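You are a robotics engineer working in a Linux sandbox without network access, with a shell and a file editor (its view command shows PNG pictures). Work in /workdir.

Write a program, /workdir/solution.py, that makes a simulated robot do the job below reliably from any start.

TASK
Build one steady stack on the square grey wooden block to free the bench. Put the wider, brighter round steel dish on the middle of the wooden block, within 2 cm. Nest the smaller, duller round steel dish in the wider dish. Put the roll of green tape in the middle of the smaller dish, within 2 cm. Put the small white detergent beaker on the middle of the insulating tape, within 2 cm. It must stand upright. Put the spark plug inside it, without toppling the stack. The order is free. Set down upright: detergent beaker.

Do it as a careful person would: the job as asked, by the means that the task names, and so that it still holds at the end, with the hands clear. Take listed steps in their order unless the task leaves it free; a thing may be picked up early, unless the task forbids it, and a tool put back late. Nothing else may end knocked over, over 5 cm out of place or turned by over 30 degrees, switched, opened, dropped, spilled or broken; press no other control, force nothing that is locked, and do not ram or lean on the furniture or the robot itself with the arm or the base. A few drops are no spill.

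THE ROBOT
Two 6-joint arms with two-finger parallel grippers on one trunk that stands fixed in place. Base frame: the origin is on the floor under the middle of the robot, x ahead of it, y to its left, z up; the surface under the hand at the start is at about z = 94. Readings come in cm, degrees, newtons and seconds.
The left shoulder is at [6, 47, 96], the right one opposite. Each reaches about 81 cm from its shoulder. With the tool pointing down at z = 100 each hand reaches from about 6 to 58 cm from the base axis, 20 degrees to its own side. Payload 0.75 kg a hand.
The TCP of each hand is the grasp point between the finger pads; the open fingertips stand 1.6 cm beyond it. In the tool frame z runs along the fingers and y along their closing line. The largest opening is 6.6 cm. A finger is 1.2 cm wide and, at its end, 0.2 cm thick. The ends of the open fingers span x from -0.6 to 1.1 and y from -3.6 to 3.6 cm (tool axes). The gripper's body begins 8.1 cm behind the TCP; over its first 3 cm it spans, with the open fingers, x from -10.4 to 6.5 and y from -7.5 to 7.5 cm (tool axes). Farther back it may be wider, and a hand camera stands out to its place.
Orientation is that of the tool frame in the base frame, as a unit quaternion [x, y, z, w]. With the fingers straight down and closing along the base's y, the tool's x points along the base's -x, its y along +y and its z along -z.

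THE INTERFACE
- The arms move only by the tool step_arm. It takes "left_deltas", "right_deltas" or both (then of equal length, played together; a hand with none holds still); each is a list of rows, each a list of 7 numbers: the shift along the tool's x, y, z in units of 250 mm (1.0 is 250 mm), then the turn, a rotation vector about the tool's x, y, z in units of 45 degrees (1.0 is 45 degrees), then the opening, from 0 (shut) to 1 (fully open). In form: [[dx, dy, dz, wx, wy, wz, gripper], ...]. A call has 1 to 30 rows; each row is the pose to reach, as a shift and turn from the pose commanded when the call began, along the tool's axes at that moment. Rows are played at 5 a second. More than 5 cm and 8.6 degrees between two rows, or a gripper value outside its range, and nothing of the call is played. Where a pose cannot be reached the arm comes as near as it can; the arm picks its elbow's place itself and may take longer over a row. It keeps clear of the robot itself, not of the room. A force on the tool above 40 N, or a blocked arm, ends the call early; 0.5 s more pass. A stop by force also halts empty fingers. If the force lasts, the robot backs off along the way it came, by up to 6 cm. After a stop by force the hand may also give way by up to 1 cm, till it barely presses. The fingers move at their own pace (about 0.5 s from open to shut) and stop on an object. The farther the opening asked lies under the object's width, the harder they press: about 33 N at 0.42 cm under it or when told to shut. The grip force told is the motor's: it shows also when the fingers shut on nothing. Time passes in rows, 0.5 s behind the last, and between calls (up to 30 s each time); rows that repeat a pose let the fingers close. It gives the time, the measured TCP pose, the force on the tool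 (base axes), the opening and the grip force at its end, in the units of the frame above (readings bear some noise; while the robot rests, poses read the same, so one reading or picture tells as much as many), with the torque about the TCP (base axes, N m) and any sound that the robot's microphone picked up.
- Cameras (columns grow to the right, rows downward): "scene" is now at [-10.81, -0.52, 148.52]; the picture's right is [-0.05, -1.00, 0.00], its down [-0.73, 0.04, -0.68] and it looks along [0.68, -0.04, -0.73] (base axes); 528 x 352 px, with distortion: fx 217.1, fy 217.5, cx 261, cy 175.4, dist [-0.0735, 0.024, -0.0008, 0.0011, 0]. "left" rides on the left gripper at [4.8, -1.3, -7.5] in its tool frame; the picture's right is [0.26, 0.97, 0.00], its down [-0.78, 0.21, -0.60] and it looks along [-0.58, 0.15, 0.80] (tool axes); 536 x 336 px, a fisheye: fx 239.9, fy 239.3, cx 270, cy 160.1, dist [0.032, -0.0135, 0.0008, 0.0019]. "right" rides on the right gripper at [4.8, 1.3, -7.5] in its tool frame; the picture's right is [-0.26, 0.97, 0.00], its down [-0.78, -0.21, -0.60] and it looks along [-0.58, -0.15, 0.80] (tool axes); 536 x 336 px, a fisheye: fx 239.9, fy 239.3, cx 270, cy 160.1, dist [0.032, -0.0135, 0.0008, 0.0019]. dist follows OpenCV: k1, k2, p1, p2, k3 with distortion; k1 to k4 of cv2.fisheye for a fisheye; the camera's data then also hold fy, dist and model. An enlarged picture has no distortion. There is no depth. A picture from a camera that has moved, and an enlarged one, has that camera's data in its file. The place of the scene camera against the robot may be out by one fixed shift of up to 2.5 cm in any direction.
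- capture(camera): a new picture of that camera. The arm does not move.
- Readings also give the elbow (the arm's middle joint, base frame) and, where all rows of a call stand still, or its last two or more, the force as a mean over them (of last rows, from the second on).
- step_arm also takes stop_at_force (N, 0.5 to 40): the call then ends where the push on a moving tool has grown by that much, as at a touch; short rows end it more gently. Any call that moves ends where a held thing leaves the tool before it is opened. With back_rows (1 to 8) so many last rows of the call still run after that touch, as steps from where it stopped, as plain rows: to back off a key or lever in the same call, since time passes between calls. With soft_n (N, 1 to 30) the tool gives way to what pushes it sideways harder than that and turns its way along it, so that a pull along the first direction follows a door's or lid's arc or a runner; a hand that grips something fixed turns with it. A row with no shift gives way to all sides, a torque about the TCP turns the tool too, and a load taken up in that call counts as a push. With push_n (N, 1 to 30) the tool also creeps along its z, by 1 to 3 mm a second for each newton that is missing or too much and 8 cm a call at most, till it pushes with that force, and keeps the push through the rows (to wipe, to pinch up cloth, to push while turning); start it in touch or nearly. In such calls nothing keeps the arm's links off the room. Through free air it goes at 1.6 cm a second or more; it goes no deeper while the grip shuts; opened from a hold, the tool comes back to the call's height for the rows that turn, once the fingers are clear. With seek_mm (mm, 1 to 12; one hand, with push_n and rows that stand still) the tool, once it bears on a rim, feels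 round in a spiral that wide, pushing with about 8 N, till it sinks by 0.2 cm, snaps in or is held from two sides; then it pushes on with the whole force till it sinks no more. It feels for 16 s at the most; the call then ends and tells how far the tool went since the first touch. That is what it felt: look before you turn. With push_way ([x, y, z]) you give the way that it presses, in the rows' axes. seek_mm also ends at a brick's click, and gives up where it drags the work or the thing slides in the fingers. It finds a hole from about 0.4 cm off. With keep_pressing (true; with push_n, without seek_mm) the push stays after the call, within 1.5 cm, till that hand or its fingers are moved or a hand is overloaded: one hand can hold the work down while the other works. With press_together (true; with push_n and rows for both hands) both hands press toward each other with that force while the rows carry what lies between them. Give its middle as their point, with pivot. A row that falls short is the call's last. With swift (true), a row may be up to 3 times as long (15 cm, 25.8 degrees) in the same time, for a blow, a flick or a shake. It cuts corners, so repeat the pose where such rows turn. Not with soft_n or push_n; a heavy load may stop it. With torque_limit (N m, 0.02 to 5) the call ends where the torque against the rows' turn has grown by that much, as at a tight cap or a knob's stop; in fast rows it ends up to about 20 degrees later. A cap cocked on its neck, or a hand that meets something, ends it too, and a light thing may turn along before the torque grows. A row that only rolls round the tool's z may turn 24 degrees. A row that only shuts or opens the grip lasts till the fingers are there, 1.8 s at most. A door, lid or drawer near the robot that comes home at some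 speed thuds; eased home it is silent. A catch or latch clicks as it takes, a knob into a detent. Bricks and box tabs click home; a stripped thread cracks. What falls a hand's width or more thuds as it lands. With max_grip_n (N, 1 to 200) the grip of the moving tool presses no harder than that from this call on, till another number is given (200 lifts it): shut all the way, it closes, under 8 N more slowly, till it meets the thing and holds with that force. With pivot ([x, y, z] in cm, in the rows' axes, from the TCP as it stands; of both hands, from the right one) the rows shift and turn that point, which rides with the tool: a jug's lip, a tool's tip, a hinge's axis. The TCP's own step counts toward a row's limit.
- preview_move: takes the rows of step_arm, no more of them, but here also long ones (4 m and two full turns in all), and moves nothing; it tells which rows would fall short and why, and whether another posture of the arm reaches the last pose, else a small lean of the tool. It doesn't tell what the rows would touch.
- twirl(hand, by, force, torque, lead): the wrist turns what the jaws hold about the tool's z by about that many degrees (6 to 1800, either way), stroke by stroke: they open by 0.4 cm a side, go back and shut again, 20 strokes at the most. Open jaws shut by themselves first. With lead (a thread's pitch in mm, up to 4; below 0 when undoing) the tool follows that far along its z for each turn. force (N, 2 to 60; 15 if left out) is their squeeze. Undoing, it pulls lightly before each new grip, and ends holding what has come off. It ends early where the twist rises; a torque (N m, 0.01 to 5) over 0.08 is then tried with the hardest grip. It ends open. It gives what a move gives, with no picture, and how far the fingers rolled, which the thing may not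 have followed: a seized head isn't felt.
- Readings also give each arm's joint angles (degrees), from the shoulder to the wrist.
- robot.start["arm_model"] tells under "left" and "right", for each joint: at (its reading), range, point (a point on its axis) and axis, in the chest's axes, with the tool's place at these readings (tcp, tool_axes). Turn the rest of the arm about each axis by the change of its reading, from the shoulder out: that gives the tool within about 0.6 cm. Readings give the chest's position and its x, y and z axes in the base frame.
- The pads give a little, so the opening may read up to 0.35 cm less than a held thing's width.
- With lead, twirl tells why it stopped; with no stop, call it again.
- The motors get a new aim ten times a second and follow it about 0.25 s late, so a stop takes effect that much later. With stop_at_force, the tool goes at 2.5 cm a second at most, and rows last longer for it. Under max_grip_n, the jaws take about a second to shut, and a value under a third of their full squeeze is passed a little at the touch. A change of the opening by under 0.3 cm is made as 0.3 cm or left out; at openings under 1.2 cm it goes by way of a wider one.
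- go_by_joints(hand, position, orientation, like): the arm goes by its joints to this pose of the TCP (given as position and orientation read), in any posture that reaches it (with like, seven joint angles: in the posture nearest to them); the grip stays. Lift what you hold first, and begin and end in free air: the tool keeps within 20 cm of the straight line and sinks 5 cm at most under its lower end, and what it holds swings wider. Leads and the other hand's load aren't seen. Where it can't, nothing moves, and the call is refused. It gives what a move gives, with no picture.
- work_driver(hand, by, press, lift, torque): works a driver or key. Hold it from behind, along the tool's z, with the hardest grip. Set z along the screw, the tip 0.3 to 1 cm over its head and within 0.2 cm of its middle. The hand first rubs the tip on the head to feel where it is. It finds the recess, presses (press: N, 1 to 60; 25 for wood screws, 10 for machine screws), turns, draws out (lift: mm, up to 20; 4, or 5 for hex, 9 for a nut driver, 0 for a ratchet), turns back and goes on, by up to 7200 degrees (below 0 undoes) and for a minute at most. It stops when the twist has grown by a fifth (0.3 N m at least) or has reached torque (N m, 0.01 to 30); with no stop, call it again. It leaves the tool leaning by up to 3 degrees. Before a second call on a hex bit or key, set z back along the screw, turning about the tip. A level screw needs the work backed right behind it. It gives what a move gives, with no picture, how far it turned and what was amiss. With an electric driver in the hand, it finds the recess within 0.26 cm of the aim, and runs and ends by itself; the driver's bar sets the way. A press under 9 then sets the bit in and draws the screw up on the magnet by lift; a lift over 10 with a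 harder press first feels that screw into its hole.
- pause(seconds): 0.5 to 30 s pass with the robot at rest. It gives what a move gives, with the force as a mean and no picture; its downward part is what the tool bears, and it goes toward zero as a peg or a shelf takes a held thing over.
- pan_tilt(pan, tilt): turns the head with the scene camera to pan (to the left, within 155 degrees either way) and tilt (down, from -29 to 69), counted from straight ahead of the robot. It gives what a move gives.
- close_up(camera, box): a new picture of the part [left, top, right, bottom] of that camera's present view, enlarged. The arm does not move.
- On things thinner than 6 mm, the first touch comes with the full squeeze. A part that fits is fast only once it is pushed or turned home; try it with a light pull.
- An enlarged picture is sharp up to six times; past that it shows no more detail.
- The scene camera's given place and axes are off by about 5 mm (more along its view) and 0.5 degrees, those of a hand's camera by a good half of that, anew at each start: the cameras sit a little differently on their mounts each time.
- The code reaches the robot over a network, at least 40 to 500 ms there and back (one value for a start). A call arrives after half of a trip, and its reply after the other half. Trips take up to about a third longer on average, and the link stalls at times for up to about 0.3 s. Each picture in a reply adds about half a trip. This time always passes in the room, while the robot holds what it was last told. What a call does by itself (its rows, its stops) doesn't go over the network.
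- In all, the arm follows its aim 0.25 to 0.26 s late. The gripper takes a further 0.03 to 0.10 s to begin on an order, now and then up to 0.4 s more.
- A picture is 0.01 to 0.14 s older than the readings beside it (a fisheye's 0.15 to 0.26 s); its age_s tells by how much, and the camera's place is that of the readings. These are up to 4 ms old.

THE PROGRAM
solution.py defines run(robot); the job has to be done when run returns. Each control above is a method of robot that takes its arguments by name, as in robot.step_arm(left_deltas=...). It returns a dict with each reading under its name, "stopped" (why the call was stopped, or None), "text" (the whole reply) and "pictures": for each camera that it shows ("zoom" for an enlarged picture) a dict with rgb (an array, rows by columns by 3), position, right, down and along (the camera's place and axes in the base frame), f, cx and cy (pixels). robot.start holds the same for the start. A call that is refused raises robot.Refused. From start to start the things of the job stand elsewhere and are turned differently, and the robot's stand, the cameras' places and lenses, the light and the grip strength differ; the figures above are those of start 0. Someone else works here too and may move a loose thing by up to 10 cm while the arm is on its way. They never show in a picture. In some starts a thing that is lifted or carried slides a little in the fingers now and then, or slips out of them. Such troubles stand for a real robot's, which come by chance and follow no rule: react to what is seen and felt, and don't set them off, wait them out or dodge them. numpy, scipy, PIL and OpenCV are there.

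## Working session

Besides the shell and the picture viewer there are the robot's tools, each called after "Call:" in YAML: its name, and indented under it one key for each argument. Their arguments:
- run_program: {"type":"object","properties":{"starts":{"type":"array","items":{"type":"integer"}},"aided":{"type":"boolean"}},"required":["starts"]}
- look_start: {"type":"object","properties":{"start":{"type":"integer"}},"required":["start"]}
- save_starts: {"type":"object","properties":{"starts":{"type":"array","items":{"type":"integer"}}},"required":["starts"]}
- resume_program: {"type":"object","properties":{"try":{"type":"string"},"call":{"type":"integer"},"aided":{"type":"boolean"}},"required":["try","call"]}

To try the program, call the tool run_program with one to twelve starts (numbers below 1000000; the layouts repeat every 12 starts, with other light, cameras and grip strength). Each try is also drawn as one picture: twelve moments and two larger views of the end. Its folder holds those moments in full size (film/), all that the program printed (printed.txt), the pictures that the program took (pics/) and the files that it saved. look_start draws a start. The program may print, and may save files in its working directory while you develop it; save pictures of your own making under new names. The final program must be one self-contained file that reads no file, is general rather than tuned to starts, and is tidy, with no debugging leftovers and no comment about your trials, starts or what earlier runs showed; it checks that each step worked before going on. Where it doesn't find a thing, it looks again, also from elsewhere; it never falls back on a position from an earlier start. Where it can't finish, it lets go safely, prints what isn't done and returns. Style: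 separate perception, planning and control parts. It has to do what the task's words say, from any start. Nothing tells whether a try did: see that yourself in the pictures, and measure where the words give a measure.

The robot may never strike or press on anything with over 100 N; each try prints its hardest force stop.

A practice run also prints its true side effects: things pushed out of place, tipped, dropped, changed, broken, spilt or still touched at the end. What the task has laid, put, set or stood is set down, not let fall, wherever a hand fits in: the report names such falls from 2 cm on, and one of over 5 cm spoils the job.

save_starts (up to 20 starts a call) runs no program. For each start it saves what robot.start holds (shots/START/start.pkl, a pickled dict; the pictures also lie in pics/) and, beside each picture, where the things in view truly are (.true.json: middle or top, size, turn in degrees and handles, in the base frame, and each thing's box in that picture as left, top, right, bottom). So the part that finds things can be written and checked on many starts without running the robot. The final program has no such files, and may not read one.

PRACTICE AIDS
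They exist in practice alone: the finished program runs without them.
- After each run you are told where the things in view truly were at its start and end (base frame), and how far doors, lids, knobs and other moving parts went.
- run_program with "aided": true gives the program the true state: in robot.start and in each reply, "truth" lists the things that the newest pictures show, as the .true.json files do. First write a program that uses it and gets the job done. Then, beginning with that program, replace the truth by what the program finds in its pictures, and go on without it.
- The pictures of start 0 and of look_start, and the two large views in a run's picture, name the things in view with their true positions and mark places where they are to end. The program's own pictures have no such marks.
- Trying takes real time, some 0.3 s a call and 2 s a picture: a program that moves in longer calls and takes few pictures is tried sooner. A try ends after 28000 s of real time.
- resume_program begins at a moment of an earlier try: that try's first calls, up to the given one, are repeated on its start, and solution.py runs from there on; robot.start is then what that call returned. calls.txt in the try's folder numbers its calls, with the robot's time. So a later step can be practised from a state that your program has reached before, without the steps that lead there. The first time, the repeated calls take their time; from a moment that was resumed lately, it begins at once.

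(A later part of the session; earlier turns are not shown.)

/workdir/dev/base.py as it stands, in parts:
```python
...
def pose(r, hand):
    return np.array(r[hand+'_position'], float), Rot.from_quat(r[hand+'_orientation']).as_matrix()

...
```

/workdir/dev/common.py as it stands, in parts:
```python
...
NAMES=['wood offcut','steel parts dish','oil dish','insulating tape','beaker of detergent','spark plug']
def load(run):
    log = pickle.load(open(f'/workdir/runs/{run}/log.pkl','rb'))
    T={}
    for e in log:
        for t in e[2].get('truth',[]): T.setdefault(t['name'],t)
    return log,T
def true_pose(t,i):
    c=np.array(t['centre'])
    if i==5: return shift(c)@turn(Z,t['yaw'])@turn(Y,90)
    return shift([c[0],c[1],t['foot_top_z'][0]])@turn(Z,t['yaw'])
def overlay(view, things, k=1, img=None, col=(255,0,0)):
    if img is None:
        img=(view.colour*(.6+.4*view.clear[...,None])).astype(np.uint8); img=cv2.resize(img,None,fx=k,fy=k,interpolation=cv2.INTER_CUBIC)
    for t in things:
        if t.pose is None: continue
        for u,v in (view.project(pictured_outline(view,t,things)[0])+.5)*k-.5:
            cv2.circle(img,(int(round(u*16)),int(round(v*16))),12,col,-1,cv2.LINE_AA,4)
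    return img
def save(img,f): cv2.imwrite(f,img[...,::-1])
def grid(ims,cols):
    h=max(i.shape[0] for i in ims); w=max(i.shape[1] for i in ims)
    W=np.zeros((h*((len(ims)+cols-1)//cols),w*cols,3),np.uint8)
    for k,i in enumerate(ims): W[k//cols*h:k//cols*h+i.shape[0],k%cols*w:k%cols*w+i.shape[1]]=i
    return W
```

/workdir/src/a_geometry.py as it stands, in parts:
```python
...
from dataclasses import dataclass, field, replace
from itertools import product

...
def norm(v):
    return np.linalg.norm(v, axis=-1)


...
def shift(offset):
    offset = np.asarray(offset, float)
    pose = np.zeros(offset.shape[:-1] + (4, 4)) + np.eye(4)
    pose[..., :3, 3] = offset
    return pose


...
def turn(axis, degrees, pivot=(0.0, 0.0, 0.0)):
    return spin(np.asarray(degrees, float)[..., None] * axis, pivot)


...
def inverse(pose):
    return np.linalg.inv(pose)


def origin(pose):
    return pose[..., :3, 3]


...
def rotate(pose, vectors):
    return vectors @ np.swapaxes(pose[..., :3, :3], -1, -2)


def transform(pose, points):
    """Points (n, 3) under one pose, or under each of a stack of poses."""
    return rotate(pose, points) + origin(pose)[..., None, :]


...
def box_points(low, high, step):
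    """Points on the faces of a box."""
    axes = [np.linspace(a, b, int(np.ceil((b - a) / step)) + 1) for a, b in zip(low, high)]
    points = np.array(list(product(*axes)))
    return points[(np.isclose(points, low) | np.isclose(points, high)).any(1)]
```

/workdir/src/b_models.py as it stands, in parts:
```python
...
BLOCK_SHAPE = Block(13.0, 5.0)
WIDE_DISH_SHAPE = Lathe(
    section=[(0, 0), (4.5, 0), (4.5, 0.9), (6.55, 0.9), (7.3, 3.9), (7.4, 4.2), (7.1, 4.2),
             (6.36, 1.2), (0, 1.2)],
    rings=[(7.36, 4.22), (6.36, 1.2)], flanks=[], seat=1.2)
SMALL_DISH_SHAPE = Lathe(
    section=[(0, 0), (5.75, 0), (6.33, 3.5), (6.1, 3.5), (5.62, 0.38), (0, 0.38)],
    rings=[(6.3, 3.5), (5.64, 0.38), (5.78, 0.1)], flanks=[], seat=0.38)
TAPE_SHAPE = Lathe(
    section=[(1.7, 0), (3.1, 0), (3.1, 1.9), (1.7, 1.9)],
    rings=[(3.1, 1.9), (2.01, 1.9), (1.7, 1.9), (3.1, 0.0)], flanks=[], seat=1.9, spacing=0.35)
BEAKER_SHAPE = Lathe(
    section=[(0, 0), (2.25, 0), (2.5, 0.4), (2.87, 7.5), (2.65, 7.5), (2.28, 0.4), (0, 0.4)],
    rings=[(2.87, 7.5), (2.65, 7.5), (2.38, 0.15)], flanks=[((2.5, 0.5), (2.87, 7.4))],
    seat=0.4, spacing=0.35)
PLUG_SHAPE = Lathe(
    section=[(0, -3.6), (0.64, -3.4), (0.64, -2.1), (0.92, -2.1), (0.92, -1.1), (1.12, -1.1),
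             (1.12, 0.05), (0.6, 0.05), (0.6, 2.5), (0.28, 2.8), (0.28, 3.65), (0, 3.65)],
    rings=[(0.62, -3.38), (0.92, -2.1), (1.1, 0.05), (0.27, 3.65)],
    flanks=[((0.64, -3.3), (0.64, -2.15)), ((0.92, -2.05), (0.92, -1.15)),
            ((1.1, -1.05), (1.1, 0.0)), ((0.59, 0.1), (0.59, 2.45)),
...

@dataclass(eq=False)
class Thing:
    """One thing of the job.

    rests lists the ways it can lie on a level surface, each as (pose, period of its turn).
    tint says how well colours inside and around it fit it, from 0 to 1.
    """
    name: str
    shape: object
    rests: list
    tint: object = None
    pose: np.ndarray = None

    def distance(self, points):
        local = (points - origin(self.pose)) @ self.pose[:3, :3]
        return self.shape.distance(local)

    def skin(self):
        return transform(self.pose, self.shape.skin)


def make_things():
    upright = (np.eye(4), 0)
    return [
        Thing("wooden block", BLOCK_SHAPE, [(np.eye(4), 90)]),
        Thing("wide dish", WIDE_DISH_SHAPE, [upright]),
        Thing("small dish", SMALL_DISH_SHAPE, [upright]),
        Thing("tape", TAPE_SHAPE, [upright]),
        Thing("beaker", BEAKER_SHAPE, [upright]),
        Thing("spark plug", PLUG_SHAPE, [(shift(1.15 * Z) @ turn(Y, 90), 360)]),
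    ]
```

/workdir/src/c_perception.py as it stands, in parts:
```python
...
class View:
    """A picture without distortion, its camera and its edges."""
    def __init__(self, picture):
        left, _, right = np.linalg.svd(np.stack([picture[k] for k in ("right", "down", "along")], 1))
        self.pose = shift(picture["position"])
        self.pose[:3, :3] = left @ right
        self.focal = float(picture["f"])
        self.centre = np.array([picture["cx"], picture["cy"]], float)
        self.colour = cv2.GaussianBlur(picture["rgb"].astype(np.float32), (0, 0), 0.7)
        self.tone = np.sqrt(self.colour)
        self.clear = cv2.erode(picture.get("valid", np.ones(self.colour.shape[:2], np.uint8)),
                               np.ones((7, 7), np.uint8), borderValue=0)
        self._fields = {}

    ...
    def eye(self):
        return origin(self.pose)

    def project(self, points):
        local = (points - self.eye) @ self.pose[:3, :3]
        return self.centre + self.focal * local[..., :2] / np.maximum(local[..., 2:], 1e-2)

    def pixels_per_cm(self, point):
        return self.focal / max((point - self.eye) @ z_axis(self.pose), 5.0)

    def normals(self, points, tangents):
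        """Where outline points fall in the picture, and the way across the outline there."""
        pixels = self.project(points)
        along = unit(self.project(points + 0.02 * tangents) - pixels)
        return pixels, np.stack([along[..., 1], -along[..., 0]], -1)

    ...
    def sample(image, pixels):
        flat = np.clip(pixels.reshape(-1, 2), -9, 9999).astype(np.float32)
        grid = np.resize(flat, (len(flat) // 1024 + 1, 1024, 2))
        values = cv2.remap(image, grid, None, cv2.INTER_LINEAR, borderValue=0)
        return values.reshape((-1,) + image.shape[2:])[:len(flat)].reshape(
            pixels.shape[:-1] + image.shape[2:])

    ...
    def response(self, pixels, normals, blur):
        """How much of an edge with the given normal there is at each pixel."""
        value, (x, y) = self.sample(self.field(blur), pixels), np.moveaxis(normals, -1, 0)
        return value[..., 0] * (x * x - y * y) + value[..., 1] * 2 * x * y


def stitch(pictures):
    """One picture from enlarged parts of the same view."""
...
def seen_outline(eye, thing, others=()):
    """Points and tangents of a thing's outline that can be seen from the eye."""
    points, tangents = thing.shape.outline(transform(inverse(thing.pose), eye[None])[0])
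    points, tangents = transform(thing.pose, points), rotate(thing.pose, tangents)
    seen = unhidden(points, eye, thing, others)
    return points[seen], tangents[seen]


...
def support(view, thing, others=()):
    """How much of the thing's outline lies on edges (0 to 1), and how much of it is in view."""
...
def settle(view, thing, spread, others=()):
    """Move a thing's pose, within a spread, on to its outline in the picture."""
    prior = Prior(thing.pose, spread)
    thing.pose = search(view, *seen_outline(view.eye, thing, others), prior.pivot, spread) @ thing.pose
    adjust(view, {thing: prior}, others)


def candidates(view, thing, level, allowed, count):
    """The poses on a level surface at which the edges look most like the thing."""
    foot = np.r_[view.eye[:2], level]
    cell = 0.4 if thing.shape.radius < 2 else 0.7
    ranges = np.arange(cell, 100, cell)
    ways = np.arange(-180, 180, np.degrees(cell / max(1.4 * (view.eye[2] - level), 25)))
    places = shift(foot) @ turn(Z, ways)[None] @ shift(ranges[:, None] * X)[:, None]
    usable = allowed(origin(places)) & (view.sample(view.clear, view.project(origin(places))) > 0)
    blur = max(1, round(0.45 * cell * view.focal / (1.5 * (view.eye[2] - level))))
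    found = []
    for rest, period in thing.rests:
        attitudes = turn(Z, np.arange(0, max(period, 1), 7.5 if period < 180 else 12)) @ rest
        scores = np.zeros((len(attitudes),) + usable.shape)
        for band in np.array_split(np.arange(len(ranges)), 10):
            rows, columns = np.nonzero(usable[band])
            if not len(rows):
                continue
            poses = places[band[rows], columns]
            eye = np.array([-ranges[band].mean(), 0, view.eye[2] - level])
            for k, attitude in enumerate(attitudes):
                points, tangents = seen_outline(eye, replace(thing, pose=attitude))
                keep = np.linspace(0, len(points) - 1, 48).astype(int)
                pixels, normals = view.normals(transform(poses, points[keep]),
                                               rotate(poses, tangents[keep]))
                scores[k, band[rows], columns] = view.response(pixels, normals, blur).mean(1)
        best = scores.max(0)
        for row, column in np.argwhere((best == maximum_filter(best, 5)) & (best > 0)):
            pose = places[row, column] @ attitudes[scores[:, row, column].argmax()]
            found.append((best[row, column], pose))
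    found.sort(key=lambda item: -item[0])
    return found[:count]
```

View /tmp/a.png

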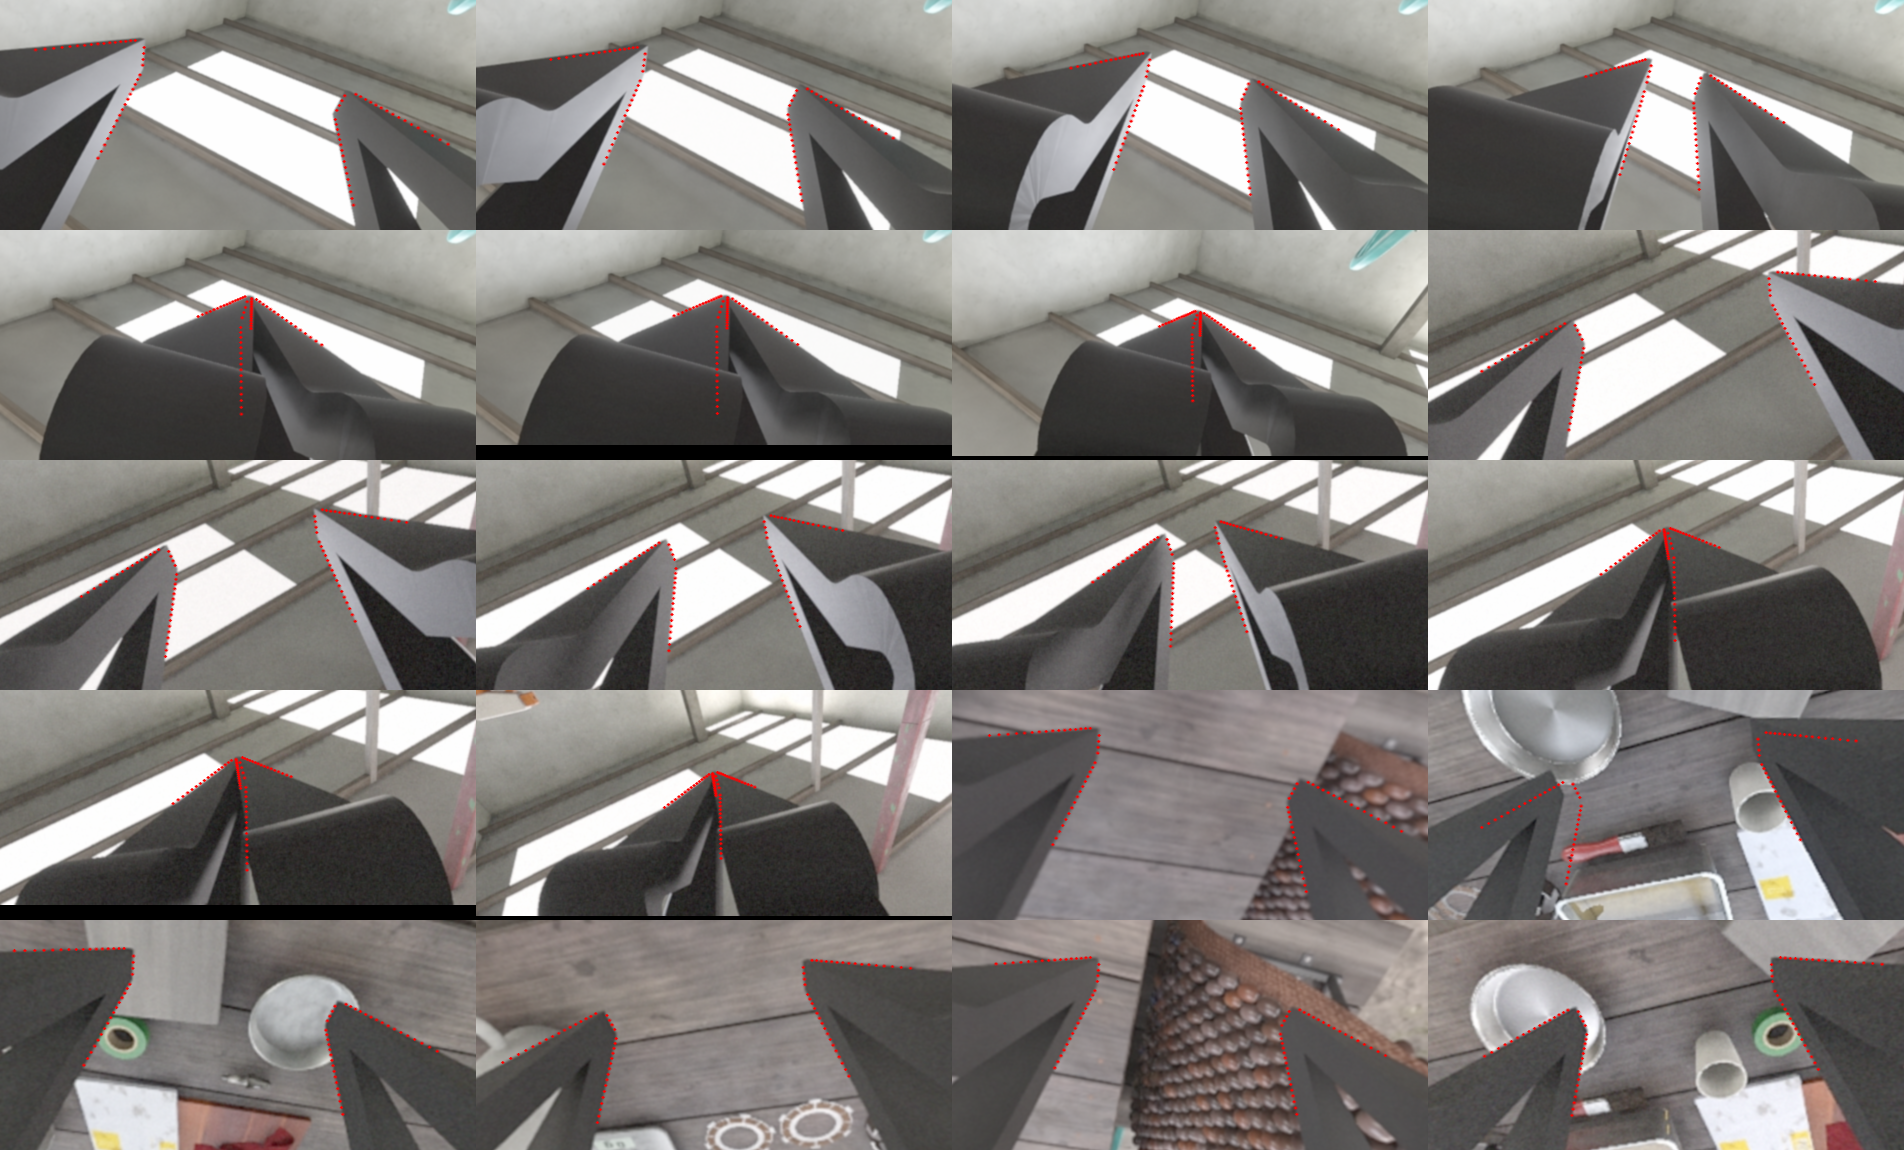

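```bash
cd /workdir
python3 - <<'E'
import re
p='/workdir/src/b_models.py'; s=open(p).read()
a=s.index('@dataclass(eq=False)')
s=s[:a]+'''@dataclass
class Paleness:
    """Tells a grey or white thing by points on it that are lighter than most points around it."""
    inside: np.ndarray
    around: np.ndarray
    share: float
    contrast: float
    unevenness: float

    def __call__(self, view, poses):
        inside, around = (view.sample(view.colour, view.project(transform(poses, points))) + 8
                          for points in (self.inside, self.around))
        inside, around = np.log(inside.min(-1)), np.log(around.max(-1))
        contrast = inside.mean(-1) - np.quantile(around, self.share, axis=-1)
        return (np.clip(contrast / self.contrast, 0, 1)
                * np.exp(-(inside.std(-1) / self.unevenness) ** 2))


BLOCK_PALENESS = Paleness(
    inside=np.array(list(product((-5, -1.7, 1.7, 5), (-5, -1.7, 1.7, 5), [5.0]))),
    around=box_points((-8, -8, 5), (8, 8, 5), 16 / 3)[[0, 1, 2, 3, 4, 7, 8, 11, 12, 13, 14, 15]],
    share=0.4, contrast=0.12, unevenness=0.3)
PLUG_PALENESS = Paleness(
    inside=np.array([(0, 0, 1.0), (0, 0, 1.5), (0, 0, 2.0)]),
    around=np.array([(0, side * y, z) for side in (-1, 1) for y, z in (
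        (2.0, -3.0), (2.2, -1.0), (1.7, 0.8), (1.5, 2.0), (1.2, 3.4), (0.5, 4.8), (0.5, -4.8))]),
    share=0.85, contrast=0.5, unevenness=0.7)


@dataclass(eq=False)
class Thing:
    """One thing of the job.

    rests lists the ways it can lie on a level surface, each as (pose, period of its turn).
    paleness helps to find a thing on the bench whose outline alone is not distinct.
    """
    name: str
    shape: object
    rests: list
    paleness: Paleness = None
    pose: np.ndarray = None

    def distance(self, points):
        local = (points - origin(self.pose)) @ self.pose[:3, :3]
        return self.shape.distance(local)

    def skin(self):
        return transform(self.pose, self.shape.skin)


def make_things():
    upright = (np.eye(4), 0)
    return [
        Thing("wooden block", BLOCK_SHAPE, [(np.eye(4), 90)], BLOCK_PALENESS),
        Thing("wide dish", WIDE_DISH_SHAPE, [upright]),
        Thing("small dish", SMALL_DISH_SHAPE, [upright]),
        Thing("tape", TAPE_SHAPE, [upright]),
        Thing("beaker", BEAKER_SHAPE, [upright]),
        Thing("spark plug", PLUG_SHAPE, [(shift(1.15 * Z) @ turn(Y, 90), 360)], PLUG_PALENESS),
    ]


'''
open(p,'w').write(s)
E
cd dev; cat > d2.py <<'E'
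from common import *
for s in (0,1,2,3,4,5,6,7,8,10,11,19):
    log,T=load(f'006_start{s}')
    z=[e[2]['pictures']['zoom'] for e in log if e[0]=='close_up']
    v=View(stitch(z[:6])); things=make_things()
    # camera offset from tape & beaker & wide
    off=[]
    for i in (1,3,4):
        t=things[i]; t.pose=true_pose(T[NAMES[i]],i); p=t.pose; settle(v,t,[1.5,1.5,.3,.1,.1,.1]); off.append(origin(t.pose)-origin(p))
    off=np.median(off,0); line=f'{s:2d} {off}'
    for i in (0,5):
        t=things[i]; t.pose=shift(off)@true_pose(T[NAMES[i]],i); settle(v,t,[.3,.3,.1,.1,.1,1])
        P=t.paleness
        a,b=(v.sample(v.colour, v.project(transform(t.pose, points))) + 8 for points in (P.inside, P.around))
        a,b=np.log(a.min(-1)),np.log(b.max(-1))
        line+=f' | {P(v,t.pose):.2f} con {a.mean()-np.quantile(b,P.share):.2f} sd {a.std():.2f} sup {support(v,t)[0]:.2f} {support(View(z[6+i]),t)[0]:.2f}'
    print(line)
E
python3 d2.py
```

```text
 0 [-1.72 -1.89  0.11] | 0.99 con 0.47 sd 0.03 sup 0.89 0.78 | 0.87 con 0.44 sd 0.10 sup 0.58 0.59
 1 [ 0.31  2.12 -0.05] | 0.99 con 0.55 sd 0.03 sup 0.70 0.43 | 0.47 con 0.24 sd 0.10 sup 0.53 0.57
 2 [-1.05  0.38  0.12] | 0.99 con 0.45 sd 0.03 sup 0.91 0.84 | 0.39 con 0.20 sd 0.03 sup 0.58 0.54
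 3 [ 0.27 -0.1   0.13] | 0.99 con 0.47 sd 0.03 sup 0.81 0.70 | 0.47 con 0.24 sd 0.13 sup 0.51 0.60
 4 [ 1.42  0.54 -0.06] | 0.99 con 0.43 sd 0.03 sup 0.73 0.71 | 0.69 con 0.35 sd 0.06 sup 0.48 0.51
 5 [0.53 0.54 0.  ] | 0.99 con 0.49 sd 0.03 sup 0.74 0.66 | 0.74 con 0.39 sd 0.13 sup 0.58 0.60
 6 [ 0.64  0.61 -0.12] | 0.99 con 0.49 sd 0.03 sup 0.60 0.54 | 0.77 con 0.39 sd 0.06 sup 0.59 0.65
 7 [ 0.63 -1.4   0.1 ] | 0.99 con 0.49 sd 0.03 sup 0.92 0.75 | 0.00 con -0.02 sd 0.17 sup 0.47 0.57
 8 [-0.31 -2.89 -0.25] | 0.99 con 0.46 sd 0.03 sup 0.77 0.74 | 0.53 con 0.27 sd 0.11 sup 0.53 0.53
10 [-0.52 -0.98 -0.09] | 1.00 con 0.45 sd 0.02 sup 0.84 0.75 | 0.78 con 0.42 sd 0.20 sup 0.65 0.64
11 [-0.05 -1.46  0.34] | 0.99 con 0.39 sd 0.03 sup 0.88 0.65 | 0.85 con 0.44 sd 0.12 sup 0.63 0.63
19 [2.18 0.05 0.17] | 0.99 con 0.58 sd 0.03 sup 0.93 0.68 | 0.00 con -0.00 sd 0.15 sup 0.56 0.59
```

```bash
cd /workdir; python3 - <<'E'
p='/workdir/src/b_models.py'; s=open(p).read()
a=s.index('        inside, around = (view.sample(view.colour'); b=s.index('        contrast = inside.mean')
s=s[:a]+'''        inside, around = (view.sample(view.lightness, view.project(transform(poses, points)))
                          for points in (self.inside, self.around))
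'''+s[b:]
s=s.replace('share=0.4, contrast=0.12, unevenness=0.3','share=0.4, contrast=0.3, unevenness=0.12')
s=s.replace('share=0.85, contrast=0.5, unevenness=0.7','share=0.85, contrast=0.5, unevenness=0.5')
open(p,'w').write(s)
p='/workdir/src/c_perception.py'; s=open(p).read()
s=s.replace('''        self.tone = np.sqrt(self.colour)
''','''        self.tone = np.sqrt(self.colour)
        self.lightness = np.log(self.colour.min(2) + 8)
''')
a=s.index('            poses = places[band[rows], columns]'); b=s.index('        best = scores.max(0)')
s=s[:a]+'''            eye = np.array([-ranges[band].mean(), 0, view.eye[2] - level])
            for k, attitude in enumerate(attitudes):
                poses = places[band[rows], columns] @ attitude
                score = likeness(view, thing, poses)
                likely = score > 0.2
                outline = seen_outline(eye, replace(thing, pose=attitude))
                points, tangents = (part[np.linspace(0, len(part) - 1, 48).astype(int)] for part in outline)
                frames = poses[likely] @ inverse(attitude)
                edges = view.response(*view.normals(transform(frames, points), rotate(frames, tangents)), blur)
                scores[k, band[rows][likely], columns[likely]] = score[likely] * edges.mean(1)
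'''+s[b:]
s=s.replace('''def candidates(view''','''def likeness(view, thing, poses):
    return thing.paleness(view, poses) if thing.paleness else np.ones(poses.shape[:-2])


def candidates(view''')
open(p,'w').write(s)
E
cd dev; python3 d2.py; cat > d1.py <<'E'
from common import *
def allowed(p): return (np.hypot(p[...,0]-6,np.abs(p[...,1])-47)<72)&(p[...,0]>8)
for s in map(int,sys.argv[1:]):
    log,T=load(f'006_start{s}')
    v=View(stitch([e[2]['pictures']['zoom'] for e in log if e[0]=='close_up'][:6]))
    things=make_things(); line=f'{s:2d}'
    for i,t in enumerate(things):
        if i not in(0,5): continue
        t0=time.time(); c=candidates(v,t,94,allowed,12 if i==5 else 5); t1=time.time(); res=[]
        for rank,(sc,pose) in enumerate(c):
            u=replace(t,pose=pose); settle(v,u,[.3,.3,.2,.5,.5,5 if i in(0,5) else .01]); su,seen=support(v,u)
            res.append((norm((origin(u.pose)-origin(true_pose(T[NAMES[i]],i)))[:2])<(4.2 if i!=5 else 3.5),su*likeness(v,u,u.pose),sc,rank,su,origin(u.pose)[:2]))
        tr=max([r for r in res if r[0]],default=(0,0,0,-1,0,0),key=lambda r:r[1]); fa=max([r for r in res if not r[0]],default=(0,0,0,-1,0,0),key=lambda r:r[1])
        line+=f' | {t.name[:4]} #{tr[3]} {tr[1]:.2f}({tr[4]:.2f})/{fa[1]:.2f}({fa[4]:.2f}) {np.round(fa[5])} {t1-t0:.1f}+{time.time()-t1:.1f}s'
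    print(line,flush=True)
E
OMP_NUM_THREADS=1 python3 d1.py 0 1 2 3 4 5 > /tmp/o1 & OMP_NUM_THREADS=1 python3 d1.py 6 7 8 10 11 19 >/tmp/o2; wait; cat /tmp/o1 /tmp/o2
```

```text
 0 [-1.72 -1.89  0.11] | 0.95 con 0.47 sd 0.03 sup 0.89 0.78 | 0.95 con 0.44 sd 0.10 sup 0.58 0.59
 1 [ 0.31  2.12 -0.05] | 0.95 con 0.55 sd 0.03 sup 0.70 0.43 | 0.59 con 0.24 sd 0.10 sup 0.53 0.57
 2 [-1.05  0.38  0.12] | 0.93 con 0.45 sd 0.03 sup 0.91 0.84 | 0.50 con 0.20 sd 0.03 sup 0.58 0.54
 3 [ 0.27 -0.1   0.13] | 0.95 con 0.47 sd 0.03 sup 0.81 0.70 | 0.53 con 0.24 sd 0.13 sup 0.51 0.60
 4 [ 1.42  0.54 -0.06] | 0.95 con 0.43 sd 0.03 sup 0.73 0.71 | 0.77 con 0.35 sd 0.06 sup 0.48 0.51
 5 [0.53 0.54 0.  ] | 0.95 con 0.49 sd 0.03 sup 0.74 0.66 | 0.86 con 0.39 sd 0.13 sup 0.58 0.60
 6 [ 0.64  0.61 -0.12] | 0.93 con 0.49 sd 0.03 sup 0.60 0.54 | 0.90 con 0.39 sd 0.06 sup 0.59 0.65
 7 [ 0.63 -1.4   0.1 ] | 0.95 con 0.49 sd 0.03 sup 0.92 0.75 | 0.12 con -0.02 sd 0.17 sup 0.47 0.57
 8 [-0.31 -2.89 -0.25] | 0.95 con 0.46 sd 0.03 sup 0.77 0.74 | 0.62 con 0.27 sd 0.11 sup 0.53 0.53
10 [-0.52 -0.98 -0.09] | 0.97 con 0.45 sd 0.02 sup 0.84 0.75 | 0.85 con 0.42 sd 0.20 sup 0.65 0.64
11 [-0.05 -1.46  0.34] | 0.93 con 0.39 sd 0.03 sup 0.88 0.65 | 0.95 con 0.44 sd 0.12 sup 0.63 0.63
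19 [2.18 0.05 0.17] | 0.95 con 0.58 sd 0.03 sup 0.93 0.68 | 0.05 con -0.00 sd 0.15 sup 0.56 0.59
 0 | wood #0 0.84(0.88)/0.26(0.48) [ 61. -30.] 0.7+0.3s | spar #-1 0.00(0.00)/0.54(0.54) [ 49. -34.] 3.4+0.8s
 1 | wood #0 0.59(0.63)/0.34(0.42) [ 66. -60.] 0.6+0.3s | spar #1 0.46(0.47)/0.52(0.53) [57. -4.] 2.9+0.8s
 2 | wood #0 0.84(0.90)/0.32(0.40) [ 27. -77.] 0.6+0.3s | spar #-1 0.00(0.00)/0.48(0.49) [ 50. -51.] 2.7+0.9s
 3 | wood #0 0.78(0.82)/0.31(0.46) [38. 76.] 0.7+0.3s | spar #4 0.35(0.44)/0.54(0.56) [61. -7.] 3.0+0.8s
 4 | wood #0 0.68(0.72)/0.24(0.40) [34. 70.] 0.6+0.3s | spar #10 0.28(0.38)/0.50(0.50) [ 57. -11.] 2.9+0.8s
 5 | wood #0 0.84(0.88)/0.25(0.44) [33. 70.] 0.6+0.3s | spar #5 0.50(0.58)/0.52(0.53) [ 57. -11.] 3.0+0.8s
 6 | wood #0 0.64(0.68)/0.31(0.43) [50. 79.] 0.6+0.3s | spar #-1 0.00(0.00)/0.43(0.43) [57. -6.] 2.6+0.8s
 7 | wood #0 0.88(0.92)/0.30(0.42) [37. 40.] 0.5+0.3s | spar #0 0.38(0.46)/0.44(0.46) [63. 50.] 2.0+0.8s
 8 | wood #0 0.68(0.72)/0.20(0.30) [ 62. -66.] 0.6+0.3s | spar #7 0.24(0.38)/0.37(0.37) [41. 41.] 3.0+0.8s
10 | wood #0 0.87(0.90)/0.29(0.46) [32. 74.] 0.6+0.3s | spar #1 0.55(0.65)/0.50(0.52) [55. -7.] 3.0+0.8s
11 | wood #0 0.83(0.88)/0.26(0.43) [32. 73.] 0.7+0.3s | spar #1 0.58(0.61)/0.57(0.57) [57. -8.] 3.4+0.8s
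19 | wood #0 0.89(0.93)/0.28(0.45) [40. 40.] 0.5+0.3s | spar #-1 0.00(0.00)/0.41(0.46) [64. 52.] 2.0+0.8s
```

```bash
cd /workdir/dev; cat > d3.py <<'E'
from common import *
ims=[]
for s in (0,1,2,3,4,5,6,7,8,10,11,19):
    log,T=load(f'006_start{s}')
    z=[e[2]['pictures']['zoom'] for e in log if e[0]=='close_up']
    v=View(stitch(z[:6])); things=make_things(); off=[]
    for i in (1,3,4):
        t=things[i]; t.pose=true_pose(T[NAMES[i]],i); p=t.pose; settle(v,t,[1.5,1.5,.3,.1,.1,.1]); off.append(origin(t.pose)-origin(p))
    off=np.median(off,0); t=things[5]
    for vv,k in((v,4),(View(z[11]),2)):
        t.pose=shift(off)@true_pose(T[NAMES[5]],5); settle(vv,t,[.3,.3,.1,.1,.1,1])
        c=(vv.project(origin(t.pose))*k).astype(int); im=overlay(vv,[] if k==4 else [t],k)
        if k==4:
            for u,w in (vv.project(transform(t.pose,np.r_[t.paleness.inside,t.paleness.around]))+.5)*k-.5: cv2.circle(im,(int(u),int(w)),1,(0,255,255),-1)
        ims.append(np.pad(im,((200,200),(200,200),(0,0)))[c[1]+70:c[1]+330,c[0]+50:c[0]+350])
save(grid(ims,6),'/tmp/a.png')
E
python3 d3.py
```

```text
(no output)
```

View /tmp/a.png

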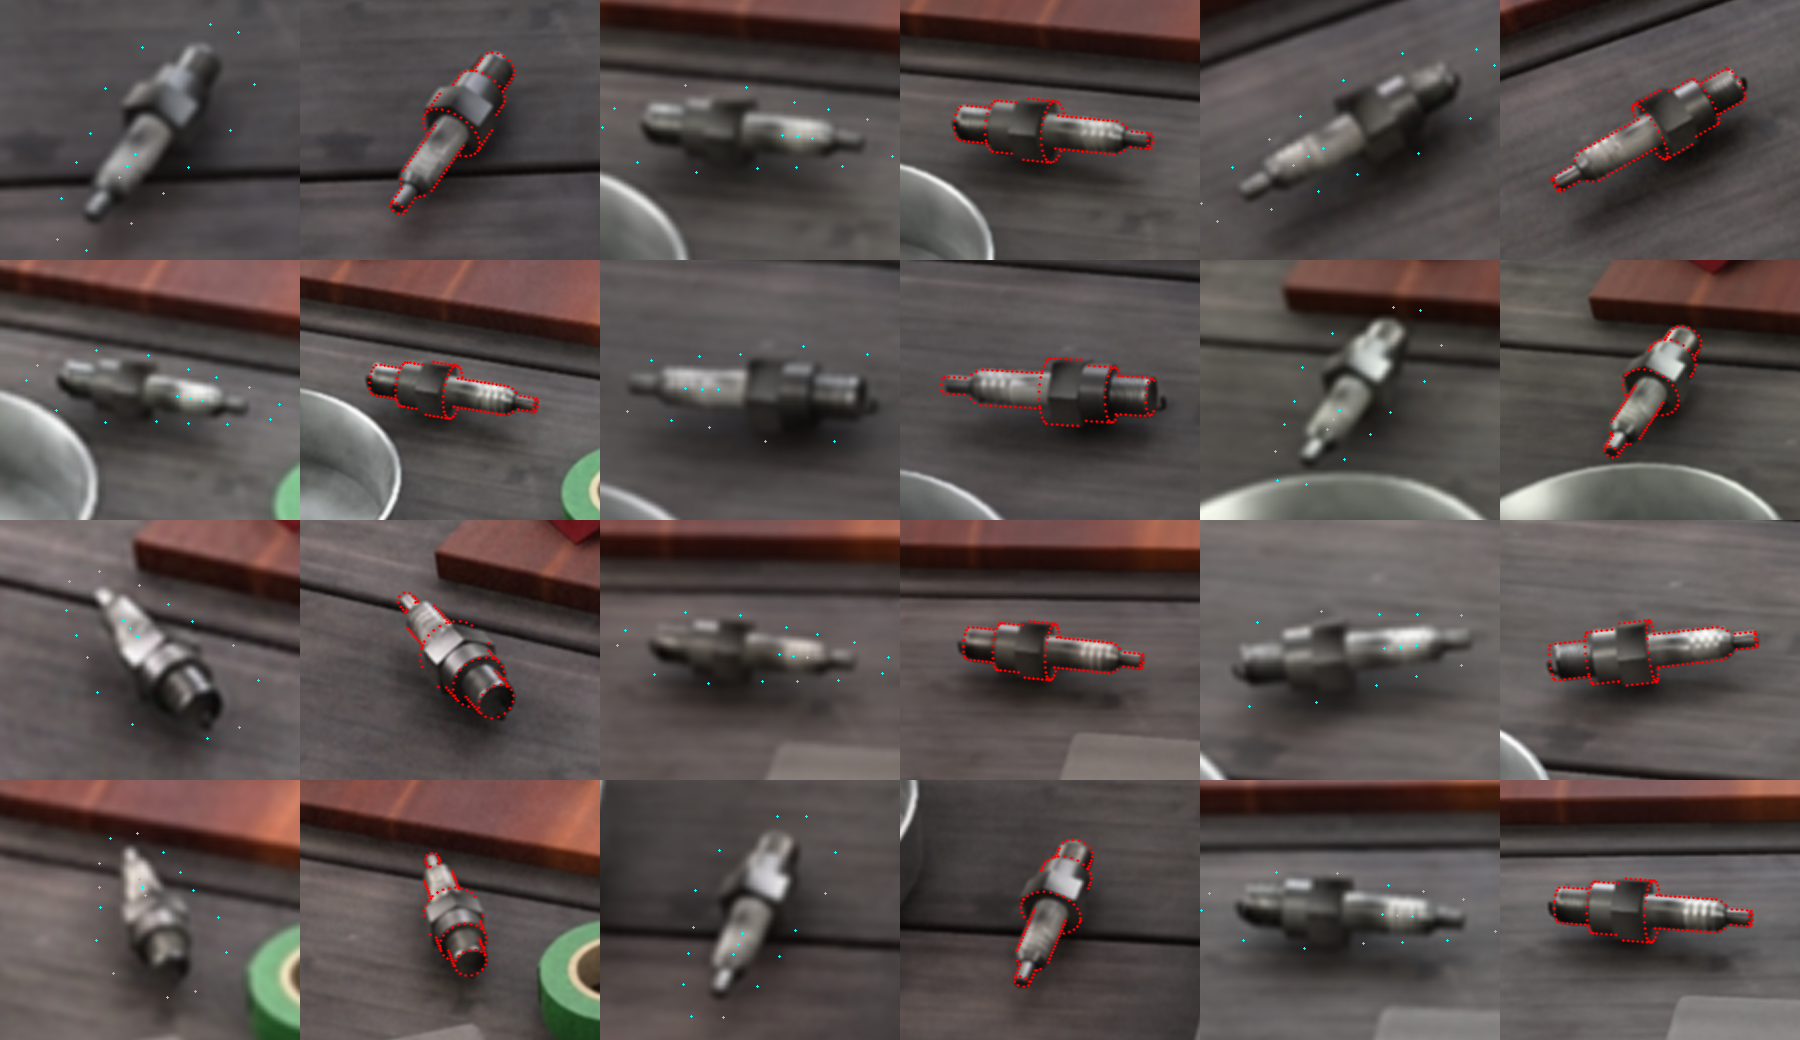

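```bash
cd /workdir; python3 - <<'E'
p='/workdir/src/b_models.py'; s=open(p).read()
a=s.index('@dataclass\nclass Paleness'); b=s.index('@dataclass(eq=False)')
s=s[:a]+'''@dataclass
class Paleness:
    """Tells a grey or white thing by an even patch on it that is lighter than an even surround."""
    inside: np.ndarray
    around: np.ndarray
    contrast: float
    inside_spread: float
    around_spread: float

    def __call__(self, view, poses):
        score, levels = 1.0, []
        for points, spread in ((self.inside, self.inside_spread), (self.around, self.around_spread)):
            values = view.sample(view.lightness, view.project(transform(poses, points)))
            levels.append(np.median(values, axis=-1))
            score *= np.exp(-((values - levels[-1][..., None]) / spread) ** 2).mean(-1) ** 2
        return score * np.clip((levels[0] - levels[1]) / self.contrast, 0, 1)


BLOCK_PALENESS = Paleness(
    inside=np.array(list(product((-5, -1.7, 1.7, 5), (-5, -1.7, 1.7, 5), [5.0]))),
    around=np.array([(x, y, 5) for x, y in product((-8, -3, 3, 8), repeat=2) if 8 in (abs(x), abs(y))]),
    contrast=0.25, inside_spread=0.15, around_spread=9.0)
PLUG_PALENESS = Paleness(
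    inside=np.array([(-0.15, 0, 1.5), (-0.15, 0, 1.85), (-0.15, 0, 2.2)]),
    around=np.array([(0, side * y, z) for side in (-1, 1) for y, z in (
        (2.2, -3.0), (2.4, -1.0), (2.0, 0.8), (1.7, 2.0), (1.4, 3.4), (0.7, 4.8), (0.7, -4.9))]),
    contrast=0.5, inside_spread=0.5, around_spread=0.3)


'''+s[b:]
open(p,'w').write(s)
E
cd dev; OMP_NUM_THREADS=1 python3 d1.py 0 1 2 3 4 5 > /tmp/o1 & OMP_NUM_THREADS=1 python3 d1.py 6 7 8 10 11 19 >/tmp/o2; wait; cat /tmp/o1 /tmp/o2
```

```text
 0 | wood #0 0.83(0.88)/0.28(0.48) [ 61. -30.] 0.9+0.3s | spar #-1 0.00(0.00)/0.29(0.50) [ 50. -34.] 3.9+0.8s
 1 | wood #0 0.58(0.63)/0.32(0.42) [ 66. -60.] 0.7+0.3s | spar #9 0.28(0.53)/0.34(0.41) [ 57. -37.] 3.3+0.8s
 2 | wood #0 0.82(0.90)/0.27(0.50) [ 60. -25.] 0.7+0.3s | spar #-1 0.00(0.00)/0.28(0.38) [46.  2.] 2.9+0.8s
 3 | wood #0 0.77(0.82)/0.30(0.46) [38. 76.] 0.8+0.3s | spar #-1 0.00(0.00)/0.27(0.49) [ 62. -46.] 3.3+0.8s
 4 | wood #0 0.66(0.72)/0.34(0.52) [42. 13.] 0.7+0.3s | spar #-1 0.00(0.00)/0.22(0.34) [43. 39.] 3.1+0.8s
 5 | wood #0 0.82(0.88)/0.27(0.41) [65. 14.] 0.7+0.3s | spar #-1 0.00(0.00)/0.28(0.46) [ 57. -11.] 3.0+0.7s
 6 | wood #0 0.62(0.68)/0.33(0.49) [63. 23.] 0.7+0.3s | spar #-1 0.00(0.00)/0.25(0.36) [ 65. -32.] 2.8+0.8s
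 7 | wood #0 0.86(0.92)/0.23(0.34) [38. 40.] 0.6+0.3s | spar #8 0.13(0.31)/0.18(0.37) [29. 92.] 2.5+0.9s
 8 | wood #0 0.67(0.72)/0.25(0.44) [65. 15.] 0.8+0.3s | spar #-1 0.00(0.00)/0.29(0.39) [ 66. -53.] 3.5+0.9s
10 | wood #0 0.86(0.90)/0.26(0.48) [66. 18.] 0.8+0.3s | spar #-1 0.00(0.00)/0.25(0.40) [ 70. -40.] 3.5+0.8s
11 | wood #0 0.82(0.88)/0.33(0.61) [66. 17.] 0.9+0.3s | spar #3 0.26(0.61)/0.29(0.39) [54. 45.] 3.7+0.8s
19 | wood #0 0.87(0.93)/0.22(0.34) [39. 41.] 0.5+0.2s | spar #0 0.24(0.55)/0.17(0.31) [73. 38.] 2.2+0.8s
```

```bash
cd /workdir/dev; cat > d2.py <<'E'
from common import *
for s in (0,1,2,3,4,5,6,7,8,10,11,19):
    log,T=load(f'006_start{s}')
    z=[e[2]['pictures']['zoom'] for e in log if e[0]=='close_up']
    v=View(stitch(z[:6])); things=make_things()
    off=[]
    for i in (1,3,4):
        t=things[i]; t.pose=true_pose(T[NAMES[i]],i); p=t.pose; settle(v,t,[1.5,1.5,.3,.1,.1,.1]); off.append(origin(t.pose)-origin(p))
    off=np.median(off,0); line=f'{s:2d}'
    t=things[5]; t.pose=shift(off)@true_pose(T[NAMES[5]],5); settle(v,t,[.3,.3,.1,.1,.1,1])
    P=t.paleness
    a,b=(v.sample(v.lightness, v.project(transform(t.pose, points))) for points in (P.inside, P.around))
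    m=np.median(b); o=v.normals(*seen_outline(v.eye,t))
    print(line,f'{P(v,t.pose):.2f}',np.round(a-m,1),np.round(b-m,1),[round(float(v.response(*o,k).mean()),2) for k in (0,1,2,3)],round(v.pixels_per_cm(origin(t.pose)),1))
E
python3 d2.py
```

```text
 0 0.46 [0.7 0.7 0.4] [ 0.1  0.   0.  -0.1  0.1  0.2  0.1 -0.  -0.1 -0.9 -0.4 -0.2 -0.   0.1] [0.49, 0.35, 0.23, 0.16] 8.1
 1 0.53 [0.7 0.7 0.6] [-0.  -0.6 -0.7 -0.4 -0.1  0.2  0.1 -0.  -0.2  0.1  0.   0.1  0.1  0.1] [0.43, 0.32, 0.22, 0.19] 7.9
 2 0.37 [0.4 0.5 0.3] [ 0.   0.1 -0.   0.   0.   0.   0.1 -0.3 -1.  -0.8 -0.5 -0.3 -0.   0. ] [0.47, 0.32, 0.2, 0.15] 8.1
 3 0.47 [0.6 0.6 0.5] [ 0.2 -0.7 -0.7 -0.4 -0.1  0.1  0.  -0.2 -0.3  0.  -0.   0.   0.1  0.1] [0.35, 0.27, 0.19, 0.17] 6.7
 4 0.52 [0.6 0.6 0.6] [ 0.1  0.1  0.1  0.   0.1  0.   0.  -0.6 -0.8 -0.5 -0.2 -0.  -0.  -0.1] [0.36, 0.28, 0.19, 0.15] 8.4
 5 0.23 [0.8 0.6 0.3] [-0.1  0.1  0.1  0.   0.1  0.5 -1.5 -0.   0.1 -0.3 -0.5 -0.2  0.4 -1.5] [0.51, 0.39, 0.24, 0.16] 7.4
 6 0.52 [0.6 0.6 0.7] [ 0.1 -0.1 -0.1  0.  -0.2  0.2 -0.  -0.3 -0.2  0.   0.1  0.1  0.2 -0.4] [0.43, 0.32, 0.22, 0.17] 8.4
 7 0.50 [0.5 0.5 0.4] [-0.2 -0.9 -0.7 -0.3 -0.2 -0.   0.   0.1  0.1  0.  -0.   0.1  0.1  0.1] [0.32, 0.23, 0.16, 0.13] 7.1
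 8 0.59 [0.6 0.6 0.6] [-0.2 -0.8 -0.5 -0.3 -0.1 -0.   0.1  0.   0.   0.  -0.   0.1  0.1  0. ] [0.4, 0.29, 0.19, 0.15] 8.0
10 0.19 [0.8 0.9 1. ] [ 0.2  0.2 -0.5 -0.  -0.4 -1.1  0.   0.2  0.3  0.3  0.3 -0.2 -0.5 -0.3] [0.55, 0.4, 0.22, 0.14] 7.0
11 0.43 [0.8 0.7 0.4] [ 0.  -0.1 -0.4 -0.   0.1  0.2  0.   0.2  0.1 -0.4 -0.3 -0.2 -0.1  0.1] [0.54, 0.39, 0.23, 0.14] 7.5
19 0.47 [0.4 0.5 0.4] [-0.2 -0.9 -0.6 -0.3 -0.2 -0.   0.   0.1  0.1  0.  -0.   0.1  0.1  0.1] [0.41, 0.31, 0.21, 0.17] 7.8
```

```bash
cd /workdir; python3 - <<'E'
p='/workdir/src/b_models.py'; s=open(p).read()
a=s.index('@dataclass\nclass Paleness'); b=s.index('@dataclass(eq=False)')
s=s[:a]+'''@dataclass
class Paleness:
    """Tells a grey or white thing by an even patch on it that is lighter than its surround.

    evenness is how much the patch may vary; with alone, the surround has to be bare bench.
    """
    patch: np.ndarray
    surround: np.ndarray
    contrast: float
    evenness: float
    alone: bool = False

    def __call__(self, view, poses):
        patch, surround = (view.project(transform(poses, p)) for p in (self.patch, self.surround))
        inner, outer = view.sample(view.lightness, patch), view.sample(view.lightness, surround)
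        backdrop = np.median(outer, axis=-1)
        score = (np.clip((inner.mean(-1) - backdrop) / self.contrast, 0, 1)
                 * np.exp(-(inner.std(-1) / self.evenness) ** 2))
        if self.alone:
            score *= (1 - view.sample(view.clutter, surround).mean(-1)) ** 3
        return score


BLOCK_PALENESS = Paleness(
    patch=np.array(list(product((-5, -1.7, 1.7, 5), (-5, -1.7, 1.7, 5), [5.0]))),
    surround=np.array([(x, y, 5) for x, y in product((-8, -3, 3, 8), repeat=2) if 8 in (abs(x), abs(y))]),
    contrast=0.25, evenness=0.12)
PLUG_PALENESS = Paleness(
    patch=np.array([(-0.15, 0, 1.5), (-0.15, 0, 1.85), (-0.15, 0, 2.2)]),
    surround=np.array([(0, side * y, z) for side in (-1, 1) for y, z in (
        (2.2, -3.0), (2.4, -1.0), (2.0, 0.8), (1.7, 2.0), (1.4, 3.4), (0.7, 4.8), (0.7, -4.9))]),
    contrast=0.45, evenness=0.6, alone=True)


'''+s[b:]
open(p,'w').write(s)
p='/workdir/src/c_perception.py'; s=open(p).read()
s=s.replace('''    def project(self, points):''','''    @cached_property
    def clutter(self):
        """How unlike the dull, dark bench each pixel is, from 0 to 1."""
        brightness = np.log(self.colour.max(2) + 8)
        bench = np.median(brightness[self.clear > 0])
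        odd = np.maximum((brightness - bench - 0.25) / 0.2, (brightness - self.lightness - 0.2) / 0.15)
        return cv2.GaussianBlur(cv2.dilate(np.clip(odd, 0, 1), np.ones((3, 3))), (0, 0), 1)

    def project(self, points):''')
open(p,'w').write(s)
p='/workdir/src/a_geometry.py'; s=open(p).read()
s=s.replace('from itertools','from functools import cached_property\nfrom itertools')
open(p,'w').write(s)
E
cd dev; OMP_NUM_THREADS=1 python3 d1.py 0 1 2 3 4 5 > /tmp/o1 & OMP_NUM_THREADS=1 python3 d1.py 6 7 8 10 11 19 >/tmp/o2; wait; cat /tmp/o1 /tmp/o2
cat > d4.py <<'E'
from common import *
ims=[]
for s in (0,5,7,10):
    log,T=load(f'006_start{s}')
    v=View(stitch([e[2]['pictures']['zoom'] for e in log if e[0]=='close_up'][:6]))
    ims.append(cv2.resize((v.colour*(1-v.clutter[...,None]*np.array([0,.7,0]))).astype(np.uint8),None,fx=.6,fy=.6,interpolation=cv2.INTER_AREA))
save(grid(ims,2),'/tmp/a.png')
E
python3 d4.py
```

```text
 0 | wood #0 0.84(0.88)/0.30(0.40) [ 26. -74.] 0.5+0.2s | spar #0 0.56(0.60)/0.34(0.35) [13. 61.] 3.9+0.6s
 1 | wood #0 0.59(0.63)/0.34(0.42) [ 66. -60.] 0.5+0.2s | spar #0 0.53(0.53)/0.36(0.36) [ 55. -61.] 3.3+0.6s
 2 | wood #0 0.84(0.90)/0.18(0.35) [ 27. -77.] 0.4+0.3s | spar #0 0.54(0.58)/0.43(0.44) [ 12. -23.] 3.0+0.7s
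 3 | wood #0 0.78(0.82)/0.31(0.46) [38. 76.] 0.4+0.2s | spar #2 0.38(0.50)/0.45(0.46) [ 57. -66.] 3.3+0.6s
 4 | wood #0 0.68(0.72)/0.20(0.30) [ 34. -23.] 0.4+0.2s | spar #9 0.34(0.37)/0.34(0.38) [27. 80.] 3.2+0.6s
 5 | wood #0 0.84(0.88)/0.21(0.29) [ 34. -54.] 0.5+0.2s | spar #-1 0.00(0.00)/0.35(0.37) [ 43. -70.] 3.3+0.6s
 6 | wood #0 0.64(0.68)/0.21(0.45) [33. 79.] 0.4+0.2s | spar #5 0.56(0.58)/0.34(0.39) [19. 84.] 2.9+0.6s
 7 | wood #0 0.88(0.92)/0.27(0.42) [37. 40.] 0.4+0.2s | spar #0 0.37(0.46)/0.36(0.37) [34. 94.] 2.0+0.6s
 8 | wood #0 0.68(0.72)/0.17(0.30) [ 32. -53.] 0.4+0.2s | spar #1 0.37(0.38)/0.36(0.39) [ 53. -69.] 3.4+0.6s
10 | wood #0 0.87(0.90)/0.25(0.42) [31. 11.] 0.4+0.2s | spar #3 0.39(0.65)/0.49(0.56) [ 54. -64.] 3.1+0.6s
11 | wood #0 0.83(0.88)/0.30(0.36) [ 62. -67.] 0.5+0.2s | spar #0 0.58(0.61)/0.37(0.37) [ 55. -69.] 3.6+0.6s
19 | wood #0 0.89(0.93)/0.28(0.45) [40. 40.] 0.4+0.2s | spar #-1 0.00(0.00)/0.35(0.39) [24. 29.] 2.2+0.6s
```

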